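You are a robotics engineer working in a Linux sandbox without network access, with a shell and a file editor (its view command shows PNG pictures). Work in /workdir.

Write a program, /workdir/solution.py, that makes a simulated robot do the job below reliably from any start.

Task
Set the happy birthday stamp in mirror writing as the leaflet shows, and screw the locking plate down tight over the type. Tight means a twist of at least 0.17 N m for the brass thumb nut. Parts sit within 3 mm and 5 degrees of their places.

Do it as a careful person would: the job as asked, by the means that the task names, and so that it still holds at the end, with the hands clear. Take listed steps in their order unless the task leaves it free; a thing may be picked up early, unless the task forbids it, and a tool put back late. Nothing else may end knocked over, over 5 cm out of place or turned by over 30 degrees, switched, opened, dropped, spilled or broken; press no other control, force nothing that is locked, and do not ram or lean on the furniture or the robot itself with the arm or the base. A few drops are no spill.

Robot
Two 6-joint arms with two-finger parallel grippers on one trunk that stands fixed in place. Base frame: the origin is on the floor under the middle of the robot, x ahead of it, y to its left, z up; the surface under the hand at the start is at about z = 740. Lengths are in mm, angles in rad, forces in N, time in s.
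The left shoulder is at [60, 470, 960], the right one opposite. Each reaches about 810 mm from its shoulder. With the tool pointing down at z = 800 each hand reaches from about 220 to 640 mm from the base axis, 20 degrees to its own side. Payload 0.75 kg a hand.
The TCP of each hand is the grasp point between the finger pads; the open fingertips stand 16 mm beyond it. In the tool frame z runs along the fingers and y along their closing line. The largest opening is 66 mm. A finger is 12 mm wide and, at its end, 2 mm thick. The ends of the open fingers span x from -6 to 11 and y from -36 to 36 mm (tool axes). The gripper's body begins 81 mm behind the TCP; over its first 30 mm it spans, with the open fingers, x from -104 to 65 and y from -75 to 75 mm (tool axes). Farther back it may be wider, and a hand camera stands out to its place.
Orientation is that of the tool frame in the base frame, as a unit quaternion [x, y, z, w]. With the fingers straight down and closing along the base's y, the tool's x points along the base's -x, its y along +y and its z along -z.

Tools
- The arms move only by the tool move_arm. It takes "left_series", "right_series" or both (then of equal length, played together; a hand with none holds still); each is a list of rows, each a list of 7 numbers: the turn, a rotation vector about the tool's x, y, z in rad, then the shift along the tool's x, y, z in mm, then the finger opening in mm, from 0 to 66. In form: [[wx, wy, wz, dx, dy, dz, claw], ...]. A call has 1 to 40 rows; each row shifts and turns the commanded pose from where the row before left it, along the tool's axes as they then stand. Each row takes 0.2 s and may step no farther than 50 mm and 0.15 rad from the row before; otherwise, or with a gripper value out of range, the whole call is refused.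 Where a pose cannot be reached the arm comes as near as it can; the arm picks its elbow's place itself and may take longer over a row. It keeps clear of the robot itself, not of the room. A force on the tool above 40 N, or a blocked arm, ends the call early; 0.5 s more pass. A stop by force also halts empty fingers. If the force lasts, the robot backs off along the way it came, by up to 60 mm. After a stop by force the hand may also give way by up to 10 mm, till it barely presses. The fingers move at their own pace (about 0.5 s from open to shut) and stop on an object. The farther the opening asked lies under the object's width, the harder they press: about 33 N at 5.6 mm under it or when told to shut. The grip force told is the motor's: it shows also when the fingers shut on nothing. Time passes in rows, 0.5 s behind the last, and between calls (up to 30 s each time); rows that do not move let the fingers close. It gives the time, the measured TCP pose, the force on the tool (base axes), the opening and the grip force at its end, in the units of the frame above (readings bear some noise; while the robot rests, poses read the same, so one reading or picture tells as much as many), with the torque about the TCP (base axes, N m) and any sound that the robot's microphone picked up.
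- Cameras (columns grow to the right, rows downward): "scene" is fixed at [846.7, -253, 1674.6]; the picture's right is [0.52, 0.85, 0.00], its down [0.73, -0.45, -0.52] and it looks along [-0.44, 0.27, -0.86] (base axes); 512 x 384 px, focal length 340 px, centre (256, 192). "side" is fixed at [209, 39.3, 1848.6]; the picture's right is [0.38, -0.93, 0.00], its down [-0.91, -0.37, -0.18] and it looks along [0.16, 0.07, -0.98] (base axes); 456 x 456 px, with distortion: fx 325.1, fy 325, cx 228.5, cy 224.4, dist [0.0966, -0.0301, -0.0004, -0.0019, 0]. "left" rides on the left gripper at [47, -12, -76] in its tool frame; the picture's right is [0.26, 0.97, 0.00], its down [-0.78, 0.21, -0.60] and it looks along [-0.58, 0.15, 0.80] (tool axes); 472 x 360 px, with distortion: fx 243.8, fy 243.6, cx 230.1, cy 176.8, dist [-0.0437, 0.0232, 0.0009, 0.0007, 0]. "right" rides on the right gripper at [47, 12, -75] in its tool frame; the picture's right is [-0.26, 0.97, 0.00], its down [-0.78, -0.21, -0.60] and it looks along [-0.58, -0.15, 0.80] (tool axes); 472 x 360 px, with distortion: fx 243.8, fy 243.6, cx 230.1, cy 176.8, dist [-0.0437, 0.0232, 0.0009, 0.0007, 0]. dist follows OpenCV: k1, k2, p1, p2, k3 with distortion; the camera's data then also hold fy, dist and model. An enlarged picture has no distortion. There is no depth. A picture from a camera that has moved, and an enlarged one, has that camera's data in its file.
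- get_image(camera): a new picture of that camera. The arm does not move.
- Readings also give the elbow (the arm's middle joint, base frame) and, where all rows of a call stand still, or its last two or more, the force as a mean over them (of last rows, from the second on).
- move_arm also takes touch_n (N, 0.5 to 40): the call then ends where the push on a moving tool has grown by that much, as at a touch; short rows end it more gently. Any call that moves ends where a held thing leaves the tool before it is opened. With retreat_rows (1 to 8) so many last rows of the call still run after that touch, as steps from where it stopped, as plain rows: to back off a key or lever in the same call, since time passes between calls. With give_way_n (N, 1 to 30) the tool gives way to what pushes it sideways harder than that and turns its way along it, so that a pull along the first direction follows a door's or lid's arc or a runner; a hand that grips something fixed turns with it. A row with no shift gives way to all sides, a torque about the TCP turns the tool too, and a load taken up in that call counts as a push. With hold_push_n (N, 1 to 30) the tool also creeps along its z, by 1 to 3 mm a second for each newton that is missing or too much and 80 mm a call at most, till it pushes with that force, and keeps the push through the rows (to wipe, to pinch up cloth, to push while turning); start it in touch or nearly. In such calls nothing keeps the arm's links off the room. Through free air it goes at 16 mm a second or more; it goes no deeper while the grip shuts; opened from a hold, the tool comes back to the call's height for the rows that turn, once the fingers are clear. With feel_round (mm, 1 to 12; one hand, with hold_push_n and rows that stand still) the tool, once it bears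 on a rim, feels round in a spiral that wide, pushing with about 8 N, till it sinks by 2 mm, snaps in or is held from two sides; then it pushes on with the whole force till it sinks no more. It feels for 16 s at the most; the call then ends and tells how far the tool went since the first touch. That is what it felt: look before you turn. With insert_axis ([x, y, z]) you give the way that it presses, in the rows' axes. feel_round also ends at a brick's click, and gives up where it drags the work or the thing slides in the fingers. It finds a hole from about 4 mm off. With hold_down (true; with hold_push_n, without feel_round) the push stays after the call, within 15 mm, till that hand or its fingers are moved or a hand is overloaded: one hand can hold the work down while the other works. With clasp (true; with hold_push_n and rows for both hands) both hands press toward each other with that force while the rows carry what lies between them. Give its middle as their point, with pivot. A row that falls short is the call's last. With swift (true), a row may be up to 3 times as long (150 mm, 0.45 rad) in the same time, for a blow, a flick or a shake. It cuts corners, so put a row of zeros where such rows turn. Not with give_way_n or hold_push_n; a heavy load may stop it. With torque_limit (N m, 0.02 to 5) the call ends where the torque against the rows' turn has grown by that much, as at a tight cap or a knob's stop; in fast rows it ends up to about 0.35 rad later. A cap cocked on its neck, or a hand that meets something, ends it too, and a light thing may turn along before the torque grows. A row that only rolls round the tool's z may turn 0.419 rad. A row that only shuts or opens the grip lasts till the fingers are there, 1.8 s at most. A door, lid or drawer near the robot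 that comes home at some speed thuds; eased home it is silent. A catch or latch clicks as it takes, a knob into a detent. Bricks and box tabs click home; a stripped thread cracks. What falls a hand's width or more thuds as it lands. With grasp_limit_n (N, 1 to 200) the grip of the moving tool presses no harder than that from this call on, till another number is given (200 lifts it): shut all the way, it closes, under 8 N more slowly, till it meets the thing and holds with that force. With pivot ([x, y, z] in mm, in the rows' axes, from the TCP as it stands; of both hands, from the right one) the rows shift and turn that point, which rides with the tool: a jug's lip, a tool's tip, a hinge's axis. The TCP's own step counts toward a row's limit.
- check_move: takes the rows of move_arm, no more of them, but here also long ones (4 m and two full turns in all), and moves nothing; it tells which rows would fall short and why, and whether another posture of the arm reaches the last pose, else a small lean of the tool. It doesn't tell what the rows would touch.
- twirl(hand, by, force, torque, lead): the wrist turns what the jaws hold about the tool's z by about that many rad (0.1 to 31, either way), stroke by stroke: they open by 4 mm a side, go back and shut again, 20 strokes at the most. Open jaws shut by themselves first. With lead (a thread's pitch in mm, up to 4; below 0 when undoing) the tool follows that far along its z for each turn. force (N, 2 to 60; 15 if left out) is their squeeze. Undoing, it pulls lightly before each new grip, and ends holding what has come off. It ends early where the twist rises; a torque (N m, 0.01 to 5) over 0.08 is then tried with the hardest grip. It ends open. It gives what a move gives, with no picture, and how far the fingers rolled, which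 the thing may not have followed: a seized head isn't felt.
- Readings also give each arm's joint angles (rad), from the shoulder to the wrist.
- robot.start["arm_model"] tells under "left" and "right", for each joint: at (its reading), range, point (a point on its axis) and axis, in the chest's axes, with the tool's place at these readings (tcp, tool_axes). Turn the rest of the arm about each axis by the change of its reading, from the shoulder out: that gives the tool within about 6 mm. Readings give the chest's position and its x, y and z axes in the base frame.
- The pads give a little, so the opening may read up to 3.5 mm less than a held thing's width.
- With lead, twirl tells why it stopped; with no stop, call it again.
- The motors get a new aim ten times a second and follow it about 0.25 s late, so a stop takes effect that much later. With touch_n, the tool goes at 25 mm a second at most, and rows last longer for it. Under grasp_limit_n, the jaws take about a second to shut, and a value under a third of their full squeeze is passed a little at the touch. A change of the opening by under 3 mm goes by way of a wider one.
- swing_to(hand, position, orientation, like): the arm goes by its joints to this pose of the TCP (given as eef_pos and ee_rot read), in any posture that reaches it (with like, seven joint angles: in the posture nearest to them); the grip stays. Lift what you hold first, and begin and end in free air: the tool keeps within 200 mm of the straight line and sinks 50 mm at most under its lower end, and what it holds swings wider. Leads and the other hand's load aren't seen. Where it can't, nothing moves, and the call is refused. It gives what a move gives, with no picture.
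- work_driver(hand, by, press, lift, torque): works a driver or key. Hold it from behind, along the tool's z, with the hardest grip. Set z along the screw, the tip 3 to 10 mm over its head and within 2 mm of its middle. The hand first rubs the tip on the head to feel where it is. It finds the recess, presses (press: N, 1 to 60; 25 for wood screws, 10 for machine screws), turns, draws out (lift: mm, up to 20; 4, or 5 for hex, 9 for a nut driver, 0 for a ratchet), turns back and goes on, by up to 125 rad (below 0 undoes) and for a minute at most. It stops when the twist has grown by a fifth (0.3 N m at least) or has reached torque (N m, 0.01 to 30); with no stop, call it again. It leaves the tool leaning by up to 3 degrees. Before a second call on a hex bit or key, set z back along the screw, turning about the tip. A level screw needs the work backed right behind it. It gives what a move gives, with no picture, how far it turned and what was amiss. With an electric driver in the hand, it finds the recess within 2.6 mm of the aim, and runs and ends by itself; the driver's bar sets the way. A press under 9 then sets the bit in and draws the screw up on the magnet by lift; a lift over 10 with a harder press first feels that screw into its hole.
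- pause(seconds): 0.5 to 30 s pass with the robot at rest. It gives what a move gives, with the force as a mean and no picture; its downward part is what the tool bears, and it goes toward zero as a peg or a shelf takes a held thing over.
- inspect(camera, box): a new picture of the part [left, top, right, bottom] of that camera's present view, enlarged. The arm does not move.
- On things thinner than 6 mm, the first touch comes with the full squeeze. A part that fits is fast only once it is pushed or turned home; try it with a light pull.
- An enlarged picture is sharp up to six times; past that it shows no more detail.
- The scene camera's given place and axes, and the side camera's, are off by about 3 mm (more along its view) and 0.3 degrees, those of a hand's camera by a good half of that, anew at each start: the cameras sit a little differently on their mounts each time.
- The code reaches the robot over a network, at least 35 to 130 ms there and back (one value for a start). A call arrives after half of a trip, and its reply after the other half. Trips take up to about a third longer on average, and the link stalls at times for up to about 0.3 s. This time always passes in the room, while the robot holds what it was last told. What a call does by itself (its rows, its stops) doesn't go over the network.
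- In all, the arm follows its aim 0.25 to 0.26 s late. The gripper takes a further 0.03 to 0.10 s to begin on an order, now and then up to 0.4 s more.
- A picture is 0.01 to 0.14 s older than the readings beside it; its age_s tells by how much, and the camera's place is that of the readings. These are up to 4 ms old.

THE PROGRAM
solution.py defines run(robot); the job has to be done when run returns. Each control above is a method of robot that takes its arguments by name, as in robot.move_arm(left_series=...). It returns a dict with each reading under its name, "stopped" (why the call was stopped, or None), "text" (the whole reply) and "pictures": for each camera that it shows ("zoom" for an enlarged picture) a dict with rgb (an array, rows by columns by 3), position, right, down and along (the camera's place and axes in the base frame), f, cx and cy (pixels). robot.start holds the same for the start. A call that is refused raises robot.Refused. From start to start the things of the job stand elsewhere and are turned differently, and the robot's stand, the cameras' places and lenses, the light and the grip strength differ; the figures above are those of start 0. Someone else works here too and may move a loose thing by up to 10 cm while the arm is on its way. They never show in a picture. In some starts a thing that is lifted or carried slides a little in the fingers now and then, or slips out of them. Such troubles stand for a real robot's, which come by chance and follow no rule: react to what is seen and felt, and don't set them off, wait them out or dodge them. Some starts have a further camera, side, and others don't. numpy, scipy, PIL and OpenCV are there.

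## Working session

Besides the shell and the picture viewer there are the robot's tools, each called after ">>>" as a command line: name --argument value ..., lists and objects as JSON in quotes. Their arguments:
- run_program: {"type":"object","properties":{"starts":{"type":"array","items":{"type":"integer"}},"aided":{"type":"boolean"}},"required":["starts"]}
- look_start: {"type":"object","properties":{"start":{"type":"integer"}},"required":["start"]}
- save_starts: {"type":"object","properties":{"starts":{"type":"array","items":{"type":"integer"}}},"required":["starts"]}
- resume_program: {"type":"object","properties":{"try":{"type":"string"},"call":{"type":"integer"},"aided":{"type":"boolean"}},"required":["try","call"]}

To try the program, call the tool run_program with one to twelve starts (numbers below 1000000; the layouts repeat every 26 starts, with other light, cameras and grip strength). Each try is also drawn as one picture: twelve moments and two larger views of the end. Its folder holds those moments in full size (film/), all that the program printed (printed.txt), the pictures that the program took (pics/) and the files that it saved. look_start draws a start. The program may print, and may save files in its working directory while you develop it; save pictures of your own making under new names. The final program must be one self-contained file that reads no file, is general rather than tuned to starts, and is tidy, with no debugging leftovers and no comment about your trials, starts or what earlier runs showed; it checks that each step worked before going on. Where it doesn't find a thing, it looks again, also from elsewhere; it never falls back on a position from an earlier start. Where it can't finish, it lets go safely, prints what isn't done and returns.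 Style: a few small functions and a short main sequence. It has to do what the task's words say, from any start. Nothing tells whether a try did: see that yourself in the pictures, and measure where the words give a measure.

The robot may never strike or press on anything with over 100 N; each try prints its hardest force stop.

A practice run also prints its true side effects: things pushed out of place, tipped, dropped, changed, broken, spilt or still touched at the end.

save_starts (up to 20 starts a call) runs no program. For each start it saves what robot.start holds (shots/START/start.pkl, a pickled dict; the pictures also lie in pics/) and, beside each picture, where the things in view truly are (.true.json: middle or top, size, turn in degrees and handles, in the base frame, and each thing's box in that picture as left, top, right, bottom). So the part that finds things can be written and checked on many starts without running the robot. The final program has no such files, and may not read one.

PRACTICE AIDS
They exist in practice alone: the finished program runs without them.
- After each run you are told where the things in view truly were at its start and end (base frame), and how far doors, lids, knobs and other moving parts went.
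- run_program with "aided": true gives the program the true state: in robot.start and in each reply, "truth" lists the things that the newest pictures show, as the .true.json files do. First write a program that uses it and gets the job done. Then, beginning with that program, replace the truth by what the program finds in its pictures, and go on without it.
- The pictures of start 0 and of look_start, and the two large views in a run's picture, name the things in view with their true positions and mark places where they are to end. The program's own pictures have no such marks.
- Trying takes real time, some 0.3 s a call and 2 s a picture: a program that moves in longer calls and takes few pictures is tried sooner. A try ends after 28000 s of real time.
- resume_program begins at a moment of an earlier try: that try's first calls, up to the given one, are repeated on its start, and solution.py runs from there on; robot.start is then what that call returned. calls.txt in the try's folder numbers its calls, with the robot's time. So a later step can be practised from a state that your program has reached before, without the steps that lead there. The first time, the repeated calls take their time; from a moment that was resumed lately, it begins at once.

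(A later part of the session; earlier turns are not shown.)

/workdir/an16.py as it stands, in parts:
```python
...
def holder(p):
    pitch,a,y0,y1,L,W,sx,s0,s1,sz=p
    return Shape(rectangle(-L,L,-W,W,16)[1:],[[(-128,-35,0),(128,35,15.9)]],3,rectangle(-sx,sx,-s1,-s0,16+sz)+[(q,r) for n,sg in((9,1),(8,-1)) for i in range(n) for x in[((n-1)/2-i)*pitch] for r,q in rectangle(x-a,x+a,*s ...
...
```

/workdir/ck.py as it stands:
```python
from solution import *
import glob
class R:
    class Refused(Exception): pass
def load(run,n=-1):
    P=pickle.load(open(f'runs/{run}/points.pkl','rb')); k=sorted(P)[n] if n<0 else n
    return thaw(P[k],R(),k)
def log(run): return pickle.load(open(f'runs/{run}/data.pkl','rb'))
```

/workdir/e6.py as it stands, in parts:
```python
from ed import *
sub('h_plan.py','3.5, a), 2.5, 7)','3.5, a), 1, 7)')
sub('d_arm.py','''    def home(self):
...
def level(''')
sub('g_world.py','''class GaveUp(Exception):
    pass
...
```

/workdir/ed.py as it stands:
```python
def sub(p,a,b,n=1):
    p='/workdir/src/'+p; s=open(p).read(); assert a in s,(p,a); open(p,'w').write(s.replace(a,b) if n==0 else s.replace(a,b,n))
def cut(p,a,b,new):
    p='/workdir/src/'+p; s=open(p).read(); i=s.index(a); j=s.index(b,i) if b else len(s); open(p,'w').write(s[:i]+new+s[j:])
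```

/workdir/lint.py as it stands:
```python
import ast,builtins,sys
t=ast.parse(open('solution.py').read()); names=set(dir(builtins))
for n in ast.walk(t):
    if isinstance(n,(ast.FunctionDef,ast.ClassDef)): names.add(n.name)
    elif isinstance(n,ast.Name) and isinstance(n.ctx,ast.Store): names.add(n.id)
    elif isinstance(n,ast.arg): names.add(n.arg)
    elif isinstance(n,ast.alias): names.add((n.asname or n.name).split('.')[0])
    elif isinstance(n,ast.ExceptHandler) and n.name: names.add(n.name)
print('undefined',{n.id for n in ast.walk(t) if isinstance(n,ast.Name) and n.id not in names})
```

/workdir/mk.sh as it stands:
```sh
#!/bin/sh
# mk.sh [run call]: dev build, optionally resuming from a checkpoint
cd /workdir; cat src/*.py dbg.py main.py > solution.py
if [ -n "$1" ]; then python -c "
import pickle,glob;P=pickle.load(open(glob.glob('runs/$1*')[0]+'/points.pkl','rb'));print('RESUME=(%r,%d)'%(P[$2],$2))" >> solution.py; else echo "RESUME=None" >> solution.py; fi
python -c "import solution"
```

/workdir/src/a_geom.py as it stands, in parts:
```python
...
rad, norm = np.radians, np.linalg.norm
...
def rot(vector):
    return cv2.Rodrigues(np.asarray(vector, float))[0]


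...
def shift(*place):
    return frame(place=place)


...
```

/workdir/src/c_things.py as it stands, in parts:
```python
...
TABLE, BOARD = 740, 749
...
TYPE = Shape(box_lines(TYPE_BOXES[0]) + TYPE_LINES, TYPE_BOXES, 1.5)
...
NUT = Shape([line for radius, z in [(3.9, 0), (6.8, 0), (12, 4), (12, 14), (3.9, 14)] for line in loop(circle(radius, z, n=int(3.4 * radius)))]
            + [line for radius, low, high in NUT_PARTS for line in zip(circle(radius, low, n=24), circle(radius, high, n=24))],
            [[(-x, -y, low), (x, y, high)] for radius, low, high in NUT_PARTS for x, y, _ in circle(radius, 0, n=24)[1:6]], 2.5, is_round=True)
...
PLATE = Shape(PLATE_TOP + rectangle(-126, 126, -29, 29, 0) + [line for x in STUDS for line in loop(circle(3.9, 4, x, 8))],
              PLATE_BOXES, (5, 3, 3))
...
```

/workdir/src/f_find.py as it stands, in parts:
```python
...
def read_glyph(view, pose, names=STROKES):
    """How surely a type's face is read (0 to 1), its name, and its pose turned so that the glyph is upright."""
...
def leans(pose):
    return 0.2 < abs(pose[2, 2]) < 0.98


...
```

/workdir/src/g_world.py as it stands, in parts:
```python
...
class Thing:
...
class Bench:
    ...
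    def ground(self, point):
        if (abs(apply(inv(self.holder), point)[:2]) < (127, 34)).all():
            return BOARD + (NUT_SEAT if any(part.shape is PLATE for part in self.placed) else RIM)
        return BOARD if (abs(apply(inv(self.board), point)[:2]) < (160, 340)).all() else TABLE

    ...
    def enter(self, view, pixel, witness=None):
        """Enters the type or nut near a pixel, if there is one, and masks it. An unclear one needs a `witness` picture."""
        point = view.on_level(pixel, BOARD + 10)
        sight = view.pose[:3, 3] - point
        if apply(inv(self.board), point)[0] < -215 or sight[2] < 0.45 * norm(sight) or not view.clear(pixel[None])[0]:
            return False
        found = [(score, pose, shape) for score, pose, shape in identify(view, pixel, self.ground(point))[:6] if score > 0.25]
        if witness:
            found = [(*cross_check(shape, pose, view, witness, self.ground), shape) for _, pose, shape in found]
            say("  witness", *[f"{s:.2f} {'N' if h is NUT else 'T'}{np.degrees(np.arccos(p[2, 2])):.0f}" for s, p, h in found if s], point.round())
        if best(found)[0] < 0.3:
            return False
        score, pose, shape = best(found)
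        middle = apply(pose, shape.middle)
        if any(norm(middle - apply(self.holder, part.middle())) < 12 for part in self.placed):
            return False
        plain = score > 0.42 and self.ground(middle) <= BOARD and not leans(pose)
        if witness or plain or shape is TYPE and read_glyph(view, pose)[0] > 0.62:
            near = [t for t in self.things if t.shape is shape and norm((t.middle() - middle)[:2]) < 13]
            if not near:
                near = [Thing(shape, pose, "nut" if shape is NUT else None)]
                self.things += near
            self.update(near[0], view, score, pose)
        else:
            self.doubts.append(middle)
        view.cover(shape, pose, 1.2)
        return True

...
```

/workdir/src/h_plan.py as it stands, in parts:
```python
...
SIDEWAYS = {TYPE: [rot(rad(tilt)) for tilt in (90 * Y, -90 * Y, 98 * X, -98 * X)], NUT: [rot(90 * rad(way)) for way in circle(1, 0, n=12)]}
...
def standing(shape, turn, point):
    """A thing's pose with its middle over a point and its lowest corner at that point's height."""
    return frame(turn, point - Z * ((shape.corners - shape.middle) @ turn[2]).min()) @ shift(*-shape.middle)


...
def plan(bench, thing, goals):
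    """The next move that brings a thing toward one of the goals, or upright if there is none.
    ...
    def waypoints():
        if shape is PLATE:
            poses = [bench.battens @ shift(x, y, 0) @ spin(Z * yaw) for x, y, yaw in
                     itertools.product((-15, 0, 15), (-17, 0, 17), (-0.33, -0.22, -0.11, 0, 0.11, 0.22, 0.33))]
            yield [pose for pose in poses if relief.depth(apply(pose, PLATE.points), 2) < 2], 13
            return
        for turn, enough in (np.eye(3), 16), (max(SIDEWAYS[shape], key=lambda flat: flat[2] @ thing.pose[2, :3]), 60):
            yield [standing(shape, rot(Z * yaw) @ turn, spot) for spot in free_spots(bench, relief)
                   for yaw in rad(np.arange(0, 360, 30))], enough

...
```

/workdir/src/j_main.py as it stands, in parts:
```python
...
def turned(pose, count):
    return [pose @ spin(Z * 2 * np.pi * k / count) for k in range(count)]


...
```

View /workdir/v/a.png

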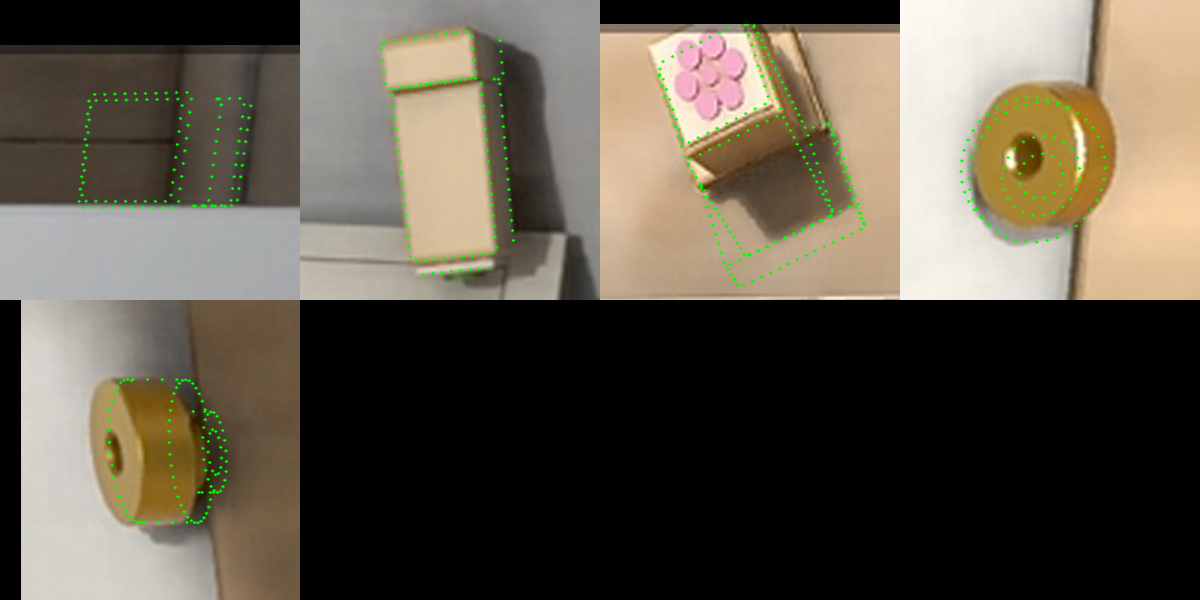

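```bash
cd /workdir && python - <<'EOF'
from ed import *
sub('g_world.py','''        plain = score > 0.42 and self.ground(middle) <= BOARD and not leans(pose)
        if witness or plain or shape is TYPE and read_glyph(view, pose)[0] > 0.62:''','''        clear = score > 0.42 and self.ground(middle) <= BOARD or shape is TYPE and read_glyph(view, pose)[0] > 0.62
        if witness or clear and not leans(pose):''')
EOF
./mk.sh; cat > an44.py <<'EOF'
from ck import *
b=load('031_start1',sorted(pickle.load(open('runs/031_start1/points.pkl','rb')))[-3])
print([t.name for t in b.things],len(b.placed))
others=[t for t in b.things if t.shape is PLATE]
for spot in ((400,-150),(560,200),(330,100)):
  for label,shape,turn in (('hubup',NUT,rot(X*np.pi)),('edge',NUT,rot(Z*.7)@rot(X*np.pi/2)),('facedown',TYPE,rot(Z*.4)@rot(X*np.pi)),('lean130',TYPE,rot(Z*.4)@rot(X*rad(130)))):
    t=Thing(shape,standing(shape,turn,np.r_[spot,749.]),'nut' if shape is NUT else 'I'); b.things=others+[t]
    goals=[b.holder@g for g in turned(shift(112,0,38),12)] if shape is NUT else []
    txt=''; t0=time.process_time()
    for _ in range(4):
        r=plan(b,t,goals); txt+=f" | {r[0]:.0f} {r[1].name} tilt{np.degrees(np.arccos(-r[2][2,2])):.0f} ->{np.degrees(np.arccos(r[4][2,2])):.0f} {r[5]}"
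        if r[5] or not np.isfinite(r[0]) or (shape is TYPE and r[4][2,2]>.99): break
        t.pose=r[4]
    print(spot,label,txt,'cpu',round(time.process_time()-t0,1))
L=log('031_start12'); b=load('031_start12')
print([(i,l[0]) for i,l in enumerate(L) if l[0]=='comb'])
EOF
python an44.py; cat an41.py | head -30
```

```text
['nut'] 19
(400, -150) hubup  | 26 right tilt40 ->90 False | 13 right tilt48 ->0 False | 0 right tilt0 ->0 True cpu 4.0
(400, -150) edge  | 13 right tilt48 ->0 False | 0 right tilt0 ->0 True cpu 1.9
(400, -150) facedown  | 31 right tilt30 ->98 False | 16 right tilt48 ->0 False cpu 3.0
(400, -150) lean130  | 26 right tilt20 ->98 False | 16 right tilt48 ->0 False cpu 3.1
(560, 200) hubup  | inf right tilt180 ->0 True cpu 1.9
(560, 200) edge  | 26 left tilt35 ->90 False | 13 right tilt48 ->0 False | 0 right tilt0 ->0 True cpu 4.4
(560, 200) facedown  | inf right tilt10 ->0 False cpu 2.4
(560, 200) lean130  | 28 left tilt0 ->98 False | 16 left tilt48 ->0 False cpu 3.7
(330, 100) hubup  | 31 left tilt40 ->90 False | 14 left tilt48 ->0 False | 0 right tilt0 ->0 True cpu 5.4
(330, 100) edge  | 28 right tilt38 ->0 False | 0 right tilt0 ->0 True cpu 2.8
(330, 100) facedown  | 31 left tilt20 ->98 False | 16 left tilt48 ->0 False cpu 4.1
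(330, 100) lean130  | 26 left tilt20 ->98 False | 16 left tilt48 ->0 False cpu 2.9
[]
from ck import *
import time
out={}
for run in ('031_start1','031_start15','031_start7','030_start19','030_start7'):
    for i,l in enumerate(log(run)):
        if l[0] in('hover','nut','observe','lifted'):
            for n,p in l[2]:
                if n=='NUT' and p[2,2]>.97:
                    v=full(l[1]); u=v.project(p[:3,3])
                    if (u>40).all() and (u<v.size-40).all() and (l[0]!='observe' or i<42) and (l[0] in('observe',) or l[0]=='lifted' or l[3]>.5):
                        if l[0] in('nut','observe'): v.open[3:-3,3:-3]=1
                        c=v.pose[:3,3]; top=apply(p,10*Z); q=shift(*(c-top)*(1-12/12.6))@p@shift(0,0,-4)
                        s,q=fit(NUT,v,q,(5,5,9,.01,.01,.01),(3,2,2,2))
                        f=fit(NUT,v,q@shift(0,0,18)@spin(X*np.pi),(5,5,9,.01,.01,.01),(3,2,2,2))[1]
                        out.setdefault(l[0],[]).append([s,support(NUT,v,q),support(NUT,v,f),(inv(l[2][1][1])@q)[2,3] if l[0]=='nut' else q[2,3]])
for k,a in out.items():
    a=np.array(a); a=a[a[:,1]>.3]; print(k,len(a),a.mean(0),'margin',np.percentile(a[:,1]-a[:,2],[0,10,50]))
# leaning I and on-edge nut
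b=load('031_start12'); L=log('031_start12')
for i,j in ((167,168),(170,171),(167,164),(124,123)):
    v,w=full(L[i][1]),full(L[j][1]); v.open[3:-3,3:-3]=1; b.holder=L[164][2][0][1]
    P=np.array([421,-99,766.]) if i>130 else np.array([332,-258,766.]); t=time.time()
    F=identify(v,v.project(P),BOARD); t1=time.time()-t
    show=lambda s,sh,p:f"{s:.2f}{SNAME[sh][0]} tilt{np.degrees(np.arccos(p[2,2])):.0f} {(apply(p,sh.middle)-P).round()}"
    print(i,L[j][0],[show(*f) for f in F[:4]])
    G=sorted([(*cross_check(sh,p,v,w,b.ground),sh) for s,sh,p in F[:6]],key=lambda g:-g[0]); print('   x',[show(s,sh,p) for s,p,sh in G[:3] if p is not None],round(t1,1),round(time.time()-t,1))
L=log('031_start7'); v=full(L[270][1]); v.open[3:-3,3:-3]=1; P=np.array([367,-182,761.]); print([show(*f) for f in identify(v,v.project(P),BOARD)[:4]])
```

```bash
cd /workdir && python - <<'EOF'
from ed import *
sub('h_plan.py','''        for turn, enough in (np.eye(3), 16), (max(SIDEWAYS[shape], key=lambda flat: flat[2] @ thing.pose[2, :3]), 60):
''','''        sideways = max(SIDEWAYS[shape], key=lambda flat: flat[2] @ thing.pose[2, :3])
        for turn, enough in (np.eye(3), 16), (sideways, 60), (rot(X * np.pi), 200):
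''')
EOF
./mk.sh; python lint.py; python an44.py | sed -n 6,9p; cp -r src src_bak032
cat > mon.sh <<'EOF'
#!/bin/sh
while true; do echo "$(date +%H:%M) $(free -m | awk '/Mem/{print $3}') $(cat /sys/fs/cgroup/memory.current 2>/dev/null) $(ps -eo rss,pcpu,time,cmd | grep -i python | grep -v grep | awk '{n++; r+=$1; c+=$2} END{print n, r/1000, c}')"; sleep 120; done
EOF
chmod +x mon.sh; nohup setsid ./mon.sh > mon.txt 2>&1 &
```

```text
undefined set()
(560, 200) hubup  | 35 left tilt10 ->180 False | 26 right tilt40 ->90 False | 13 right tilt48 ->0 False | 0 right tilt0 ->0 True cpu 6.7
(560, 200) edge  | 26 left tilt35 ->90 False | 13 right tilt48 ->0 False | 0 right tilt0 ->0 True cpu 3.9
(560, 200) facedown  | 41 left tilt0 ->180 False | 31 left tilt30 ->98 False | 16 left tilt48 ->0 False cpu 5.8
(560, 200) lean130  | 28 left tilt0 ->98 False | 16 left tilt48 ->0 False cpu 3.1
```

>>> run_program --starts '[7,2,3,4,6,8,10,13,14,17]'

```text
start 7: the program ran to its end; ended at 1801 s after 1099 calls; force stops 0; side effects: none; picture: runs/032_start7/film.png
truly, at the start (base frame, mm): greeting stamp holder middle [397.0, -36.0, 768.0], turned -101.0 degrees; leaf type middle [423.0, 270.0, 766.0], turned -135.0 degrees; flower type middle [458.0, 196.0, 766.0], turned -76.0 degrees; letter h type middle [317.0, 210.0, 757.0], turned -175.0 degrees; letter a type middle [329.0, 362.0, 757.0], turned -133.0 degrees; letter p type middle [548.0, -194.0, 766.0], turned -5.0 degrees; letter p type middle [436.0, 355.0, 747.0], turned -174.0 degrees; letter y type middle [527.0, 7.0, 766.0], turned -95.0 degrees; flower type middle [300.0, 81.0, 757.0], turned 43.0 degrees; leaf type middle [601.0, 223.0, 766.0], turned -50.0 degrees; letter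 b type middle [449.0, -341.0, 766.0], turned -23.0 degrees; letter i type middle [452.0, -232.0, 766.0], turned 127.0 degrees; letter r type middle [591.0, 286.0, 766.0], turned -21.0 degrees; letter t type middle [515.0, -142.0, 766.0], turned -178.0 degrees; letter h type middle [504.0, -390.0, 757.0], turned 12.0 degrees; letter d type middle [684.0, 259.0, 747.0], turned 51.0 degrees
truly, at the end (base frame, mm): greeting stamp holder middle [416.0, -30.0, 768.0], turned -113.0 degrees; leaf type middle [406.0, -99.0, 778.0], turned 67.0 degrees; flower type middle [452.0, 11.0, 778.0], turned -113.0 degrees; letter h type middle [405.0, -16.0, 778.0], turned 67.0 degrees; letter a type middle [418.0, 16.0, 778.0], turned -113.0 degrees; letter p type middle [433.0, -36.0, 778.0], turned -113.0 degrees; letter p type middle [439.0, -21.0, 778.0], turned -113.0 degrees; letter y type middle [424.0, 32.0, 778.0], turned -113.0 degrees; flower type middle [413.0, -83.0, 778.0], turned 67.0 degrees; leaf type middle [459.0, 26.0, 778.0], turned -113.0 degrees; letter b type middle [378.0, -78.0, 778.0], turned -113.0 degrees; letter i type middle [385.0, -62.0, 778.0], turned -113.0 degrees; letter r type middle [391.0, -47.0, 778.0], turned -113.0 degrees; letter t type middle [398.0, -31.0, 778.0], turned -113.0 degrees; letter h type middle [420.0, -68.0, 778.0], turned 67.0 degrees; letter d type middle [411.0, 0.0, 778.0], turned -113.0 degrees
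GAVEUP the nuts are not sure to be tight
cpu 240 t 1801.0

start 2: the program ran to its end; ended at 2928 s after 2004 calls; force stops 0; side effects: none; picture: runs/032_start2/film.png
truly, at the start (base frame, mm): greeting stamp holder middle [460.0, 35.0, 768.0], turned -90.0 degrees; leaf type middle [347.0, 275.0, 766.0], turned 169.0 degrees; flower type middle [546.0, 333.0, 766.0], turned -41.0 degrees; letter h type middle [339.0, 211.0, 766.0], turned -34.0 degrees; letter a type middle [391.0, 453.0, 757.0], turned -160.0 degrees; letter p type middle [556.0, -269.0, 766.0], turned 146.0 degrees; letter p type middle [337.0, 92.0, 766.0], turned 82.0 degrees; letter y type middle [344.0, -194.0, 766.0], turned 56.0 degrees; flower type middle [518.0, -32.0, 766.0], turned 13.0 degrees; leaf type middle [511.0, 433.0, 757.0], turned -103.0 degrees; letter b type middle [413.0, -317.0, 757.0], turned -73.0 degrees; letter i type middle [536.0, 26.0, 766.0], turned 105.0 degrees; letter r type middle [607.0, 284.0, 766.0], turned 25.0 degrees; letter t type middle [303.0, -45.0, 757.0], turned 55.0 degrees; letter h type middle [548.0, -170.0, 766.0], turned -23.0 degrees; letter d type middle [390.0, 166.0, 766.0], turned -65.0 degrees
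truly, at the end (base frame, mm): greeting stamp holder middle [425.0, 78.0, 768.0], turned -106.0 degrees; leaf type middle [423.0, 8.0, 778.0], turned 74.0 degrees; flower type middle [456.0, 123.0, 778.0], turned 74.0 degrees; letter h type middle [432.0, 41.0, 778.0], turned 74.0 degrees; letter a type middle [421.0, 124.0, 778.0], turned -106.0 degrees; letter p type middle [446.0, 90.0, 778.0], turned -106.0 degrees; letter p type middle [441.0, 74.0, 778.0], turned -106.0 degrees; letter y type middle [425.0, 140.0, 778.0], turned -106.0 degrees; flower type middle [427.0, 25.0, 778.0], turned 74.0 degrees; leaf type middle [460.0, 138.0, 778.0], turned 74.0 degrees; letter b type middle [392.0, 26.0, 778.0], turned -106.0 degrees; letter i type middle [397.0, 42.0, 778.0], turned 74.0 degrees; letter r type middle [402.0, 59.0, 778.0], turned -106.0 degrees; letter t type middle [406.0, 75.0, 778.0], turned -106.0 degrees; letter h type middle [411.0, 91.0, 778.0], turned 74.0 degrees; letter d type middle [416.0, 108.0, 778.0], turned -106.0 degrees
GAVEUP the nuts are not sure to be tight
cpu 325 t 2927.5

start 3: the program ran to its end; ended at 1603 s after 950 calls; force stops 0; side effects: none; picture: runs/032_start3/film.png
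truly, at the start (base frame, mm): greeting stamp holder middle [460.0, 35.0, 768.0], turned -90.0 degrees; leaf type middle [552.0, 221.0, 766.0], turned 177.0 degrees; flower type middle [546.0, 335.0, 766.0], turned -180.0 degrees; letter h type middle [376.0, 148.0, 766.0], turned -53.0 degrees; letter a type middle [360.0, 435.0, 757.0], turned 30.0 degrees; letter p type middle [502.0, -206.0, 766.0], turned -110.0 degrees; letter p type middle [304.0, 186.0, 757.0], turned -25.0 degrees; letter y type middle [470.0, -297.0, 766.0], turned -168.0 degrees; flower type middle [642.0, 289.0, 766.0], turned -138.0 degrees; leaf type middle [365.0, 30.0, 766.0], turned -25.0 degrees; letter b type middle [299.0, -228.0, 757.0], turned -51.0 degrees; letter i type middle [434.0, -162.0, 766.0], turned -40.0 degrees; letter r type middle [559.0, 283.0, 766.0], turned 61.0 degrees; letter t type middle [518.0, -250.0, 766.0], turned 24.0 degrees; letter h type middle [403.0, -345.0, 757.0], turned -26.0 degrees; letter d type middle [478.0, 214.0, 766.0], turned -9.0 degrees
truly, at the end (base frame, mm): greeting stamp holder middle [457.0, 63.0, 768.0], turned -90.0 degrees; leaf type middle [475.0, 131.0, 778.0], turned 90.0 degrees; flower type middle [474.0, 12.0, 778.0], turned 90.0 degrees; letter h type middle [474.0, 29.0, 778.0], turned 90.0 degrees; letter a type middle [475.0, 46.0, 778.0], turned -90.0 degrees; letter p type middle [475.0, 80.0, 778.0], turned -90.0 degrees; letter p type middle [475.0, 63.0, 778.0], turned -90.0 degrees; letter y type middle [475.0, 97.0, 778.0], turned -90.0 degrees; flower type middle [475.0, 114.0, 778.0], turned 90.0 degrees; leaf type middle [474.0, -5.0, 778.0], turned 90.0 degrees; letter b type middle [440.0,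 4.0, 778.0], turned -90.0 degrees; letter i type middle [440.0, 21.0, 778.0], turned -90.0 degrees; letter r type middle [440.0, 38.0, 778.0], turned -90.0 degrees; letter t type middle [441.0, 55.0, 778.0], turned -90.0 degrees; letter h type middle [441.0, 72.0, 778.0], turned 90.0 degrees; letter d type middle [441.0, 89.0, 778.0], turned -90.0 degrees
DONE
cpu 240 t 1603.3

start 4: the program ran to its end; ended at 1448 s after 554 calls; force stops 0; side effects: none; picture: runs/032_start4/film.png
truly, at the start (base frame, mm): greeting stamp holder middle [460.0, 35.0, 768.0], turned -90.0 degrees; leaf type middle [539.0, 245.0, 766.0], turned 76.0 degrees; flower type middle [339.0, 141.0, 766.0], turned -43.0 degrees; letter h type middle [410.0, 417.0, 757.0], turned 92.0 degrees; letter a type middle [505.0, 371.0, 766.0], turned 101.0 degrees; letter p type middle [399.0, 14.0, 766.0], turned 39.0 degrees; letter p type middle [394.0, 365.0, 766.0], turned 18.0 degrees; letter y type middle [429.0, -153.0, 766.0], turned -68.0 degrees; flower type middle [446.0, 462.0, 757.0], turned -86.0 degrees; leaf type middle [408.0, 250.0, 766.0], turned 165.0 degrees; letter b type middle [407.0, -346.0, 749.0], turned -173.0 degrees; letter i type middle [631.0, -140.0, 766.0], turned -119.0 degrees; letter r type middle [529.0, 6.0, 766.0], turned -173.0 degrees; letter t type middle [643.0, -28.0, 766.0], turned -171.0 degrees; letter h type middle [528.0, -273.0, 766.0], turned 155.0 degrees; letter d type middle [300.0, 246.0, 757.0], turned 129.0 degrees
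truly, at the end (base frame, mm): greeting stamp holder middle [475.0, 31.0, 768.0], turned -90.0 degrees; leaf type middle [492.0, 116.0, 774.0], turned -84.0 degrees; flower type middle [492.0, -21.0, 778.0], turned -90.0 degrees; letter h type middle [410.0, 417.0, 757.0], turned 92.0 degrees; letter a type middle [492.0, 13.0, 778.0], turned -90.0 degrees; letter p type middle [492.0, 28.0, 779.0], turned -90.0 degrees; letter p type middle [492.0, 44.0, 779.0], turned -90.0 degrees; letter y type middle [493.0, 60.0, 779.0], turned -90.0 degrees; flower type middle [492.0, 82.0, 778.0], turned 90.0 degrees; leaf type middle [492.0, -38.0, 778.0], turned -90.0 degrees; letter b type middle [407.0, -346.0, 749.0], turned -173.0 degrees; letter i type middle [620.0, -158.0, 756.0], turned 61.0 degrees; letter r type middle [458.0, 5.0, 778.0], turned -90.0 degrees; letter t type middle [461.0, 31.0, 774.0], turned 99.0 degrees; letter h type middle [492.0, -4.0, 778.0], turned -90.0 degrees; letter d type middle [300.0, 246.0, 757.0], turned 129.0 degrees
GAVEUP the I could not be taken
cpu 675 t 1448.1

start 6: the program ran to its end; ended at 1754 s after 1031 calls; force stops 4, the hardest at 46 N; side effects: none; picture: runs/032_start6/film.png
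truly, at the start (base frame, mm): greeting stamp holder middle [460.0, 35.0, 768.0], turned -90.0 degrees; leaf type middle [347.0, 307.0, 766.0], turned 9.0 degrees; flower type middle [620.0, 341.0, 766.0], turned 138.0 degrees; letter h type middle [399.0, 465.0, 757.0], turned -31.0 degrees; letter a type middle [357.0, 365.0, 766.0], turned 67.0 degrees; letter p type middle [537.0, 42.0, 766.0], turned 90.0 degrees; letter p type middle [394.0, 285.0, 766.0], turned 141.0 degrees; letter y type middle [387.0, -18.0, 766.0], turned 9.0 degrees; flower type middle [298.0, 186.0, 747.0], turned -114.0 degrees; leaf type middle [299.0, -56.0, 757.0], turned -99.0 degrees; letter b type middle [348.0, -55.0, 766.0], turned -64.0 degrees; letter i type middle [443.0, -380.0, 757.0], turned 136.0 degrees; letter r type middle [469.0, 388.0, 757.0], turned 166.0 degrees; letter t type middle [299.0, -196.0, 757.0], turned -34.0 degrees; letter h type middle [638.0, -129.0, 766.0], turned 122.0 degrees; letter d type middle [618.0, 192.0, 766.0], turned -116.0 degrees
truly, at the end (base frame, mm): greeting stamp holder middle [450.0, 41.0, 768.0], turned -91.0 degrees; leaf type middle [469.0, 108.0, 778.0], turned -91.0 degrees; flower type middle [467.0, -10.0, 778.0], turned 89.0 degrees; letter h type middle [434.0, 49.0, 778.0], turned 89.0 degrees; letter a type middle [467.0, 24.0, 778.0], turned -91.0 degrees; letter p type middle [468.0, 58.0, 778.0], turned -91.0 degrees; letter p type middle [467.0, 41.0, 778.0], turned -91.0 degrees; letter y type middle [468.0, 74.0, 778.0], turned -91.0 degrees; flower type middle [468.0, 91.0, 778.0], turned 89.0 degrees; leaf type middle [466.0, -27.0, 778.0], turned -91.0 degrees; letter b type middle [432.0, -18.0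, 778.0], turned -91.0 degrees; letter i type middle [433.0, -1.0, 778.0], turned 89.0 degrees; letter r type middle [433.0, 16.0, 778.0], turned -91.0 degrees; letter t type middle [433.0, 32.0, 778.0], turned -91.0 degrees; letter h type middle [467.0, 7.0, 778.0], turned -91.0 degrees; letter d type middle [434.0, 66.0, 778.0], turned -91.0 degrees
DONE
cpu 251 t 1753.9

start 8: the program ran to its end; ended at 927 s after 456 calls; force stops 0; side effects: none; picture: runs/032_start8/film.png
truly, at the start (base frame, mm): greeting stamp holder middle [460.0, -15.0, 768.0], turned -90.0 degrees; leaf type middle [365.0, 94.0, 766.0], turned -166.0 degrees; flower type middle [521.0, 265.0, 766.0], turned -123.0 degrees; letter h type middle [520.0, 358.0, 747.0], turned -69.0 degrees; letter a type middle [525.0, 394.0, 757.0], turned -171.0 degrees; letter p type middle [375.0, 49.0, 766.0], turned -34.0 degrees; letter p type middle [626.0, 293.0, 766.0], turned 153.0 degrees; letter y type middle [374.0, 2.0, 766.0], turned 59.0 degrees; flower type middle [400.0, -92.0, 766.0], turned 7.0 degrees; leaf type middle [337.0, -55.0, 766.0], turned 136.0 degrees; letter b type middle [338.0, -139.0, 766.0], turned 143.0 degrees; letter i type middle [350.0, -296.0, 766.0], turned 117.0 degrees; letter r type middle [471.0, 239.0, 766.0], turned -65.0 degrees; letter t type middle [386.0, -150.0, 766.0], turned -25.0 degrees; letter h type middle [336.0, -413.0, 757.0], turned 69.0 degrees; letter d type middle [388.0, 360.0, 757.0], turned -100.0 degrees
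truly, at the end (base frame, mm): greeting stamp holder middle [457.0, -16.0, 768.0], turned -90.0 degrees; leaf type middle [474.0, 52.0, 778.0], turned 90.0 degrees; flower type middle [474.0, 34.0, 778.0], turned -90.0 degrees; letter h type middle [368.0, 52.0, 756.0], turned -1.0 degrees; letter a type middle [523.0, 396.0, 757.0], turned -171.0 degrees; letter p type middle [474.0, -16.0, 778.0], turned -90.0 degrees; letter p type middle [474.0, 1.0, 778.0], turned -90.0 degrees; letter y type middle [474.0, 17.0, 778.0], turned -90.0 degrees; flower type middle [474.0, -67.0, 778.0], turned -90.0 degrees; leaf type middle [474.0, -84.0, 778.0], turned -90.0 degrees; letter b type middle [440.0, -76.0, 778.0], turned -89.0 degrees; letter i type middle [440.0, -58.0, 778.0], turned -90.0 degrees; letter r type middle [440.0, -42.0, 778.0], turned -90.0 degrees; letter t type middle [440.0, -25.0, 778.0], turned -90.0 degrees; letter h type middle [474.0, -50.0, 778.0], turned -90.0 degrees; letter d type middle [388.0, 360.0, 757.0], turned -100.0 degrees
GAVEUP the H could not be taken
cpu 191 t 926.9

start 10: the program ran to its end; ended at 2643 s after 1764 calls; force stops 0; side effects: none; picture: runs/032_start10/film.png
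truly, at the start (base frame, mm): greeting stamp holder middle [460.0, -15.0, 768.0], turned -90.0 degrees; leaf type middle [554.0, 358.0, 757.0], turned 5.0 degrees; flower type middle [602.0, 175.0, 766.0], turned -86.0 degrees; letter h type middle [629.0, 278.0, 766.0], turned -125.0 degrees; letter a type middle [470.0, 155.0, 766.0], turned -32.0 degrees; letter p type middle [434.0, -225.0, 766.0], turned 56.0 degrees; letter p type middle [564.0, 196.0, 766.0], turned -105.0 degrees; letter y type middle [359.0, -71.0, 766.0], turned -29.0 degrees; flower type middle [342.0, 359.0, 749.0], turned 178.0 degrees; leaf type middle [321.0, 375.0, 757.0], turned -120.0 degrees; letter b type middle [351.0, -121.0, 766.0], turned -88.0 degrees; letter i type middle [392.0, 71.0, 766.0], turned -10.0 degrees; letter r type middle [642.0, 204.0, 766.0], turned 3.0 degrees; letter t type middle [368.0, -387.0, 747.0], turned -29.0 degrees; letter h type middle [628.0, -208.0, 766.0], turned 16.0 degrees; letter d type middle [447.0, 368.0, 757.0], turned 148.0 degrees
truly, at the end (base frame, mm): greeting stamp holder middle [453.0, 11.0, 768.0], turned -121.0 degrees; leaf type middle [502.0, 60.0, 778.0], turned -121.0 degrees; flower type middle [441.0, -42.0, 778.0], turned -121.0 degrees; letter h type middle [443.0, 27.0, 778.0], turned 59.0 degrees; letter a type middle [460.0, 56.0, 778.0], turned -121.0 degrees; letter p type middle [468.0, 2.0, 778.0], turned -121.0 degrees; letter p type middle [476.0, 17.0, 778.0], turned -121.0 degrees; letter y type middle [485.0, 31.0, 778.0], turned -121.0 degrees; flower type middle [494.0, 46.0, 778.0], turned 59.0 degrees; leaf type middle [433.0, -56.0, 778.0], turned 59.0 degrees; letter b type middle [408.0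, -31.0, 778.0], turned -121.0 degrees; letter i type middle [417.0, -17.0, 778.0], turned -121.0 degrees; letter r type middle [425.0, -2.0, 778.0], turned -121.0 degrees; letter t type middle [434.0, 12.0, 778.0], turned -121.0 degrees; letter h type middle [450.0, -27.0, 778.0], turned 59.0 degrees; letter d type middle [452.0, 41.0, 778.0], turned -121.0 degrees
GAVEUP the nuts are not sure to be tight
cpu 239 t 2642.6

start 13: the program ran to its end; ended at 3017 s after 2054 calls; force stops 0; side effects: none; picture: runs/032_start13/film.png
truly, at the start (base frame, mm): greeting stamp holder middle [460.0, -15.0, 768.0], turned -90.0 degrees; leaf type middle [384.0, -97.0, 766.0], turned 160.0 degrees; flower type middle [558.0, 372.0, 757.0], turned -68.0 degrees; letter h type middle [333.0, 155.0, 766.0], turned -162.0 degrees; letter a type middle [635.0, 138.0, 766.0], turned -169.0 degrees; letter p type middle [318.0, -351.0, 757.0], turned -149.0 degrees; letter p type middle [640.0, 203.0, 766.0], turned 49.0 degrees; letter y type middle [309.0, 23.0, 757.0], turned 3.0 degrees; flower type middle [454.0, 184.0, 766.0], turned 38.0 degrees; leaf type middle [573.0, 267.0, 766.0], turned 0.0 degrees; letter b type middle [541.0, -210.0, 766.0], turned 145.0 degrees; letter i type middle [340.0, -172.0, 766.0], turned 106.0 degrees; letter r type middle [500.0, 210.0, 766.0], turned -22.0 degrees; letter t type middle [358.0, -57.0, 766.0], turned 119.0 degrees; letter h type middle [305.0, -130.0, 757.0], turned 84.0 degrees; letter d type middle [586.0, 317.0, 766.0], turned 103.0 degrees
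truly, at the end (base frame, mm): greeting stamp holder middle [353.0, 166.0, 768.0], turned 164.0 degrees; leaf type middle [283.0, 168.0, 778.0], turned 164.0 degrees; flower type middle [397.0, 136.0, 778.0], turned 164.0 degrees; letter h type middle [366.0, 180.0, 778.0], turned -16.0 degrees; letter a type middle [398.0, 171.0, 778.0], turned 164.0 degrees; letter p type middle [348.0, 150.0, 778.0], turned 164.0 degrees; letter p type middle [365.0, 145.0, 778.0], turned 164.0 degrees; letter y type middle [381.0, 140.0, 778.0], turned 164.0 degrees; flower type middle [299.0, 163.0, 778.0], turned -16.0 degrees; leaf type middle [413.0, 131.0, 778.0], turned 164.0 degrees; letter b type middle [300.0, 198.0, 778.0], turned 164.0 degrees; letter i type middle [317.0, 194.0, 778.0], turned 164.0 degrees; letter r type middle [333.0, 189.0, 778.0], turned 164.0 degrees; letter t type middle [349.0, 185.0, 778.0], turned 164.0 degrees; letter h type middle [316.0, 159.0, 778.0], turned -16.0 degrees; letter d type middle [382.0, 175.0, 778.0], turned 164.0 degrees
GAVEUP the nuts are not sure to be tight
cpu 264 t 3017.1

start 14: the program ran to its end; ended at 1778 s after 798 calls; force stops 0; side effects: none; picture: runs/032_start14/film.png
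truly, at the start (base frame, mm): greeting stamp holder middle [460.0, -15.0, 768.0], turned -90.0 degrees; leaf type middle [382.0, -55.0, 766.0], turned 94.0 degrees; flower type middle [374.0, 7.0, 766.0], turned 90.0 degrees; letter h type middle [611.0, 277.0, 766.0], turned -177.0 degrees; letter a type middle [358.0, 244.0, 766.0], turned -60.0 degrees; letter p type middle [375.0, -108.0, 766.0], turned 62.0 degrees; letter p type middle [444.0, 295.0, 766.0], turned 159.0 degrees; letter y type middle [493.0, -226.0, 766.0], turned 106.0 degrees; flower type middle [531.0, 396.0, 757.0], turned -81.0 degrees; leaf type middle [396.0, 394.0, 757.0], turned -91.0 degrees; letter b type middle [596.0, -275.0, 766.0], turned -155.0 degrees; letter i type middle [394.0, -387.0, 749.0], turned -22.0 degrees; letter r type middle [342.0, 158.0, 766.0], turned -47.0 degrees; letter t type middle [414.0, -402.0, 757.0], turned 114.0 degrees; letter h type middle [499.0, -307.0, 766.0], turned 168.0 degrees; letter d type middle [594.0, 336.0, 757.0], turned 92.0 degrees
truly, at the end (base frame, mm): greeting stamp holder middle [464.0, -13.0, 768.0], turned -94.0 degrees; leaf type middle [469.0, -81.0, 774.0], turned -94.0 degrees; flower type middle [478.0, -65.0, 778.0], turned 86.0 degrees; letter h type middle [448.0, -3.0, 778.0], turned 86.0 degrees; letter a type middle [450.0, 31.0, 778.0], turned -94.0 degrees; letter p type middle [481.0, -14.0, 778.0], turned -94.0 degrees; letter p type middle [482.0, 3.0, 778.0], turned -94.0 degrees; letter y type middle [483.0, 20.0, 778.0], turned -94.0 degrees; flower type middle [484.0, 37.0, 778.0], turned -94.0 degrees; leaf type middle [485.0, 54.0, 778.0], turned 86.0 degrees; letter b type middle [443.0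, -71.0, 778.0], turned -94.0 degrees; letter i type middle [444.0, -54.0, 778.0], turned -94.0 degrees; letter r type middle [445.0, -37.0, 778.0], turned -94.0 degrees; letter t type middle [446.0, -20.0, 778.0], turned -94.0 degrees; letter h type middle [479.0, -48.0, 778.0], turned -94.0 degrees; letter d type middle [449.0, 14.0, 778.0], turned -94.0 degrees
GAVEUP no leaf is to be seen
cpu 615 t 1778.1

start 17: the program ran to its end; ended at 3103 s after 2001 calls; force stops 0; side effects: none; picture: runs/032_start17/film.png
truly, at the start (base frame, mm): greeting stamp holder middle [460.0, 85.0, 768.0], turned -90.0 degrees; leaf type middle [384.0, 463.0, 757.0], turned 117.0 degrees; flower type middle [344.0, 128.0, 766.0], turned -31.0 degrees; letter h type middle [305.0, 244.0, 747.0], turned -123.0 degrees; letter a type middle [635.0, 457.0, 757.0], turned -132.0 degrees; letter p type middle [387.0, 185.0, 766.0], turned 120.0 degrees; letter p type middle [342.0, 56.0, 766.0], turned 95.0 degrees; letter y type middle [393.0, 15.0, 766.0], turned 16.0 degrees; flower type middle [367.0, 347.0, 766.0], turned -88.0 degrees; leaf type middle [513.0, 495.0, 757.0], turned -175.0 degrees; letter b type middle [418.0, -66.0, 766.0], turned 88.0 degrees; letter i type middle [299.0, -144.0, 757.0], turned 78.0 degrees; letter r type middle [336.0, 294.0, 766.0], turned -168.0 degrees; letter t type middle [294.0, 77.0, 757.0], turned -173.0 degrees; letter h type middle [549.0, -323.0, 757.0], turned -92.0 degrees; letter d type middle [471.0, 460.0, 757.0], turned -69.0 degrees
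truly, at the end (base frame, mm): greeting stamp holder middle [372.0, 193.0, 768.0], turned -155.0 degrees; leaf type middle [318.0, 148.0, 778.0], turned 25.0 degrees; flower type middle [425.0, 199.0, 778.0], turned 26.0 degrees; letter h type middle [372.0, 212.0, 778.0], turned -155.0 degrees; letter a type middle [364.0, 170.0, 778.0], turned -155.0 degrees; letter p type middle [379.0, 177.0, 778.0], turned -155.0 degrees; letter p type middle [394.0, 185.0, 778.0], turned -155.0 degrees; letter y type middle [410.0, 192.0, 778.0], turned -154.0 degrees; flower type middle [333.0, 155.0, 778.0], turned -155.0 degrees; leaf type middle [440.0, 206.0, 778.0], turned 25.0 degrees; letter b type middle [311.0, 182.0, 778.0], turned -155.0 degrees; letter i type middle [326.0, 190.0, 778.0], turned -155.0 degrees; letter r type middle [342.0, 197.0, 778.0], turned -155.0 degrees; letter t type middle [357.0, 204.0, 778.0], turned -155.0 degrees; letter h type middle [349.0, 163.0, 778.0], turned -155.0 degrees; letter d type middle [387.0, 219.0, 778.0], turned -154.0 degrees
GAVEUP the nuts are not sure to be tight
cpu 252 t 3102.7
```

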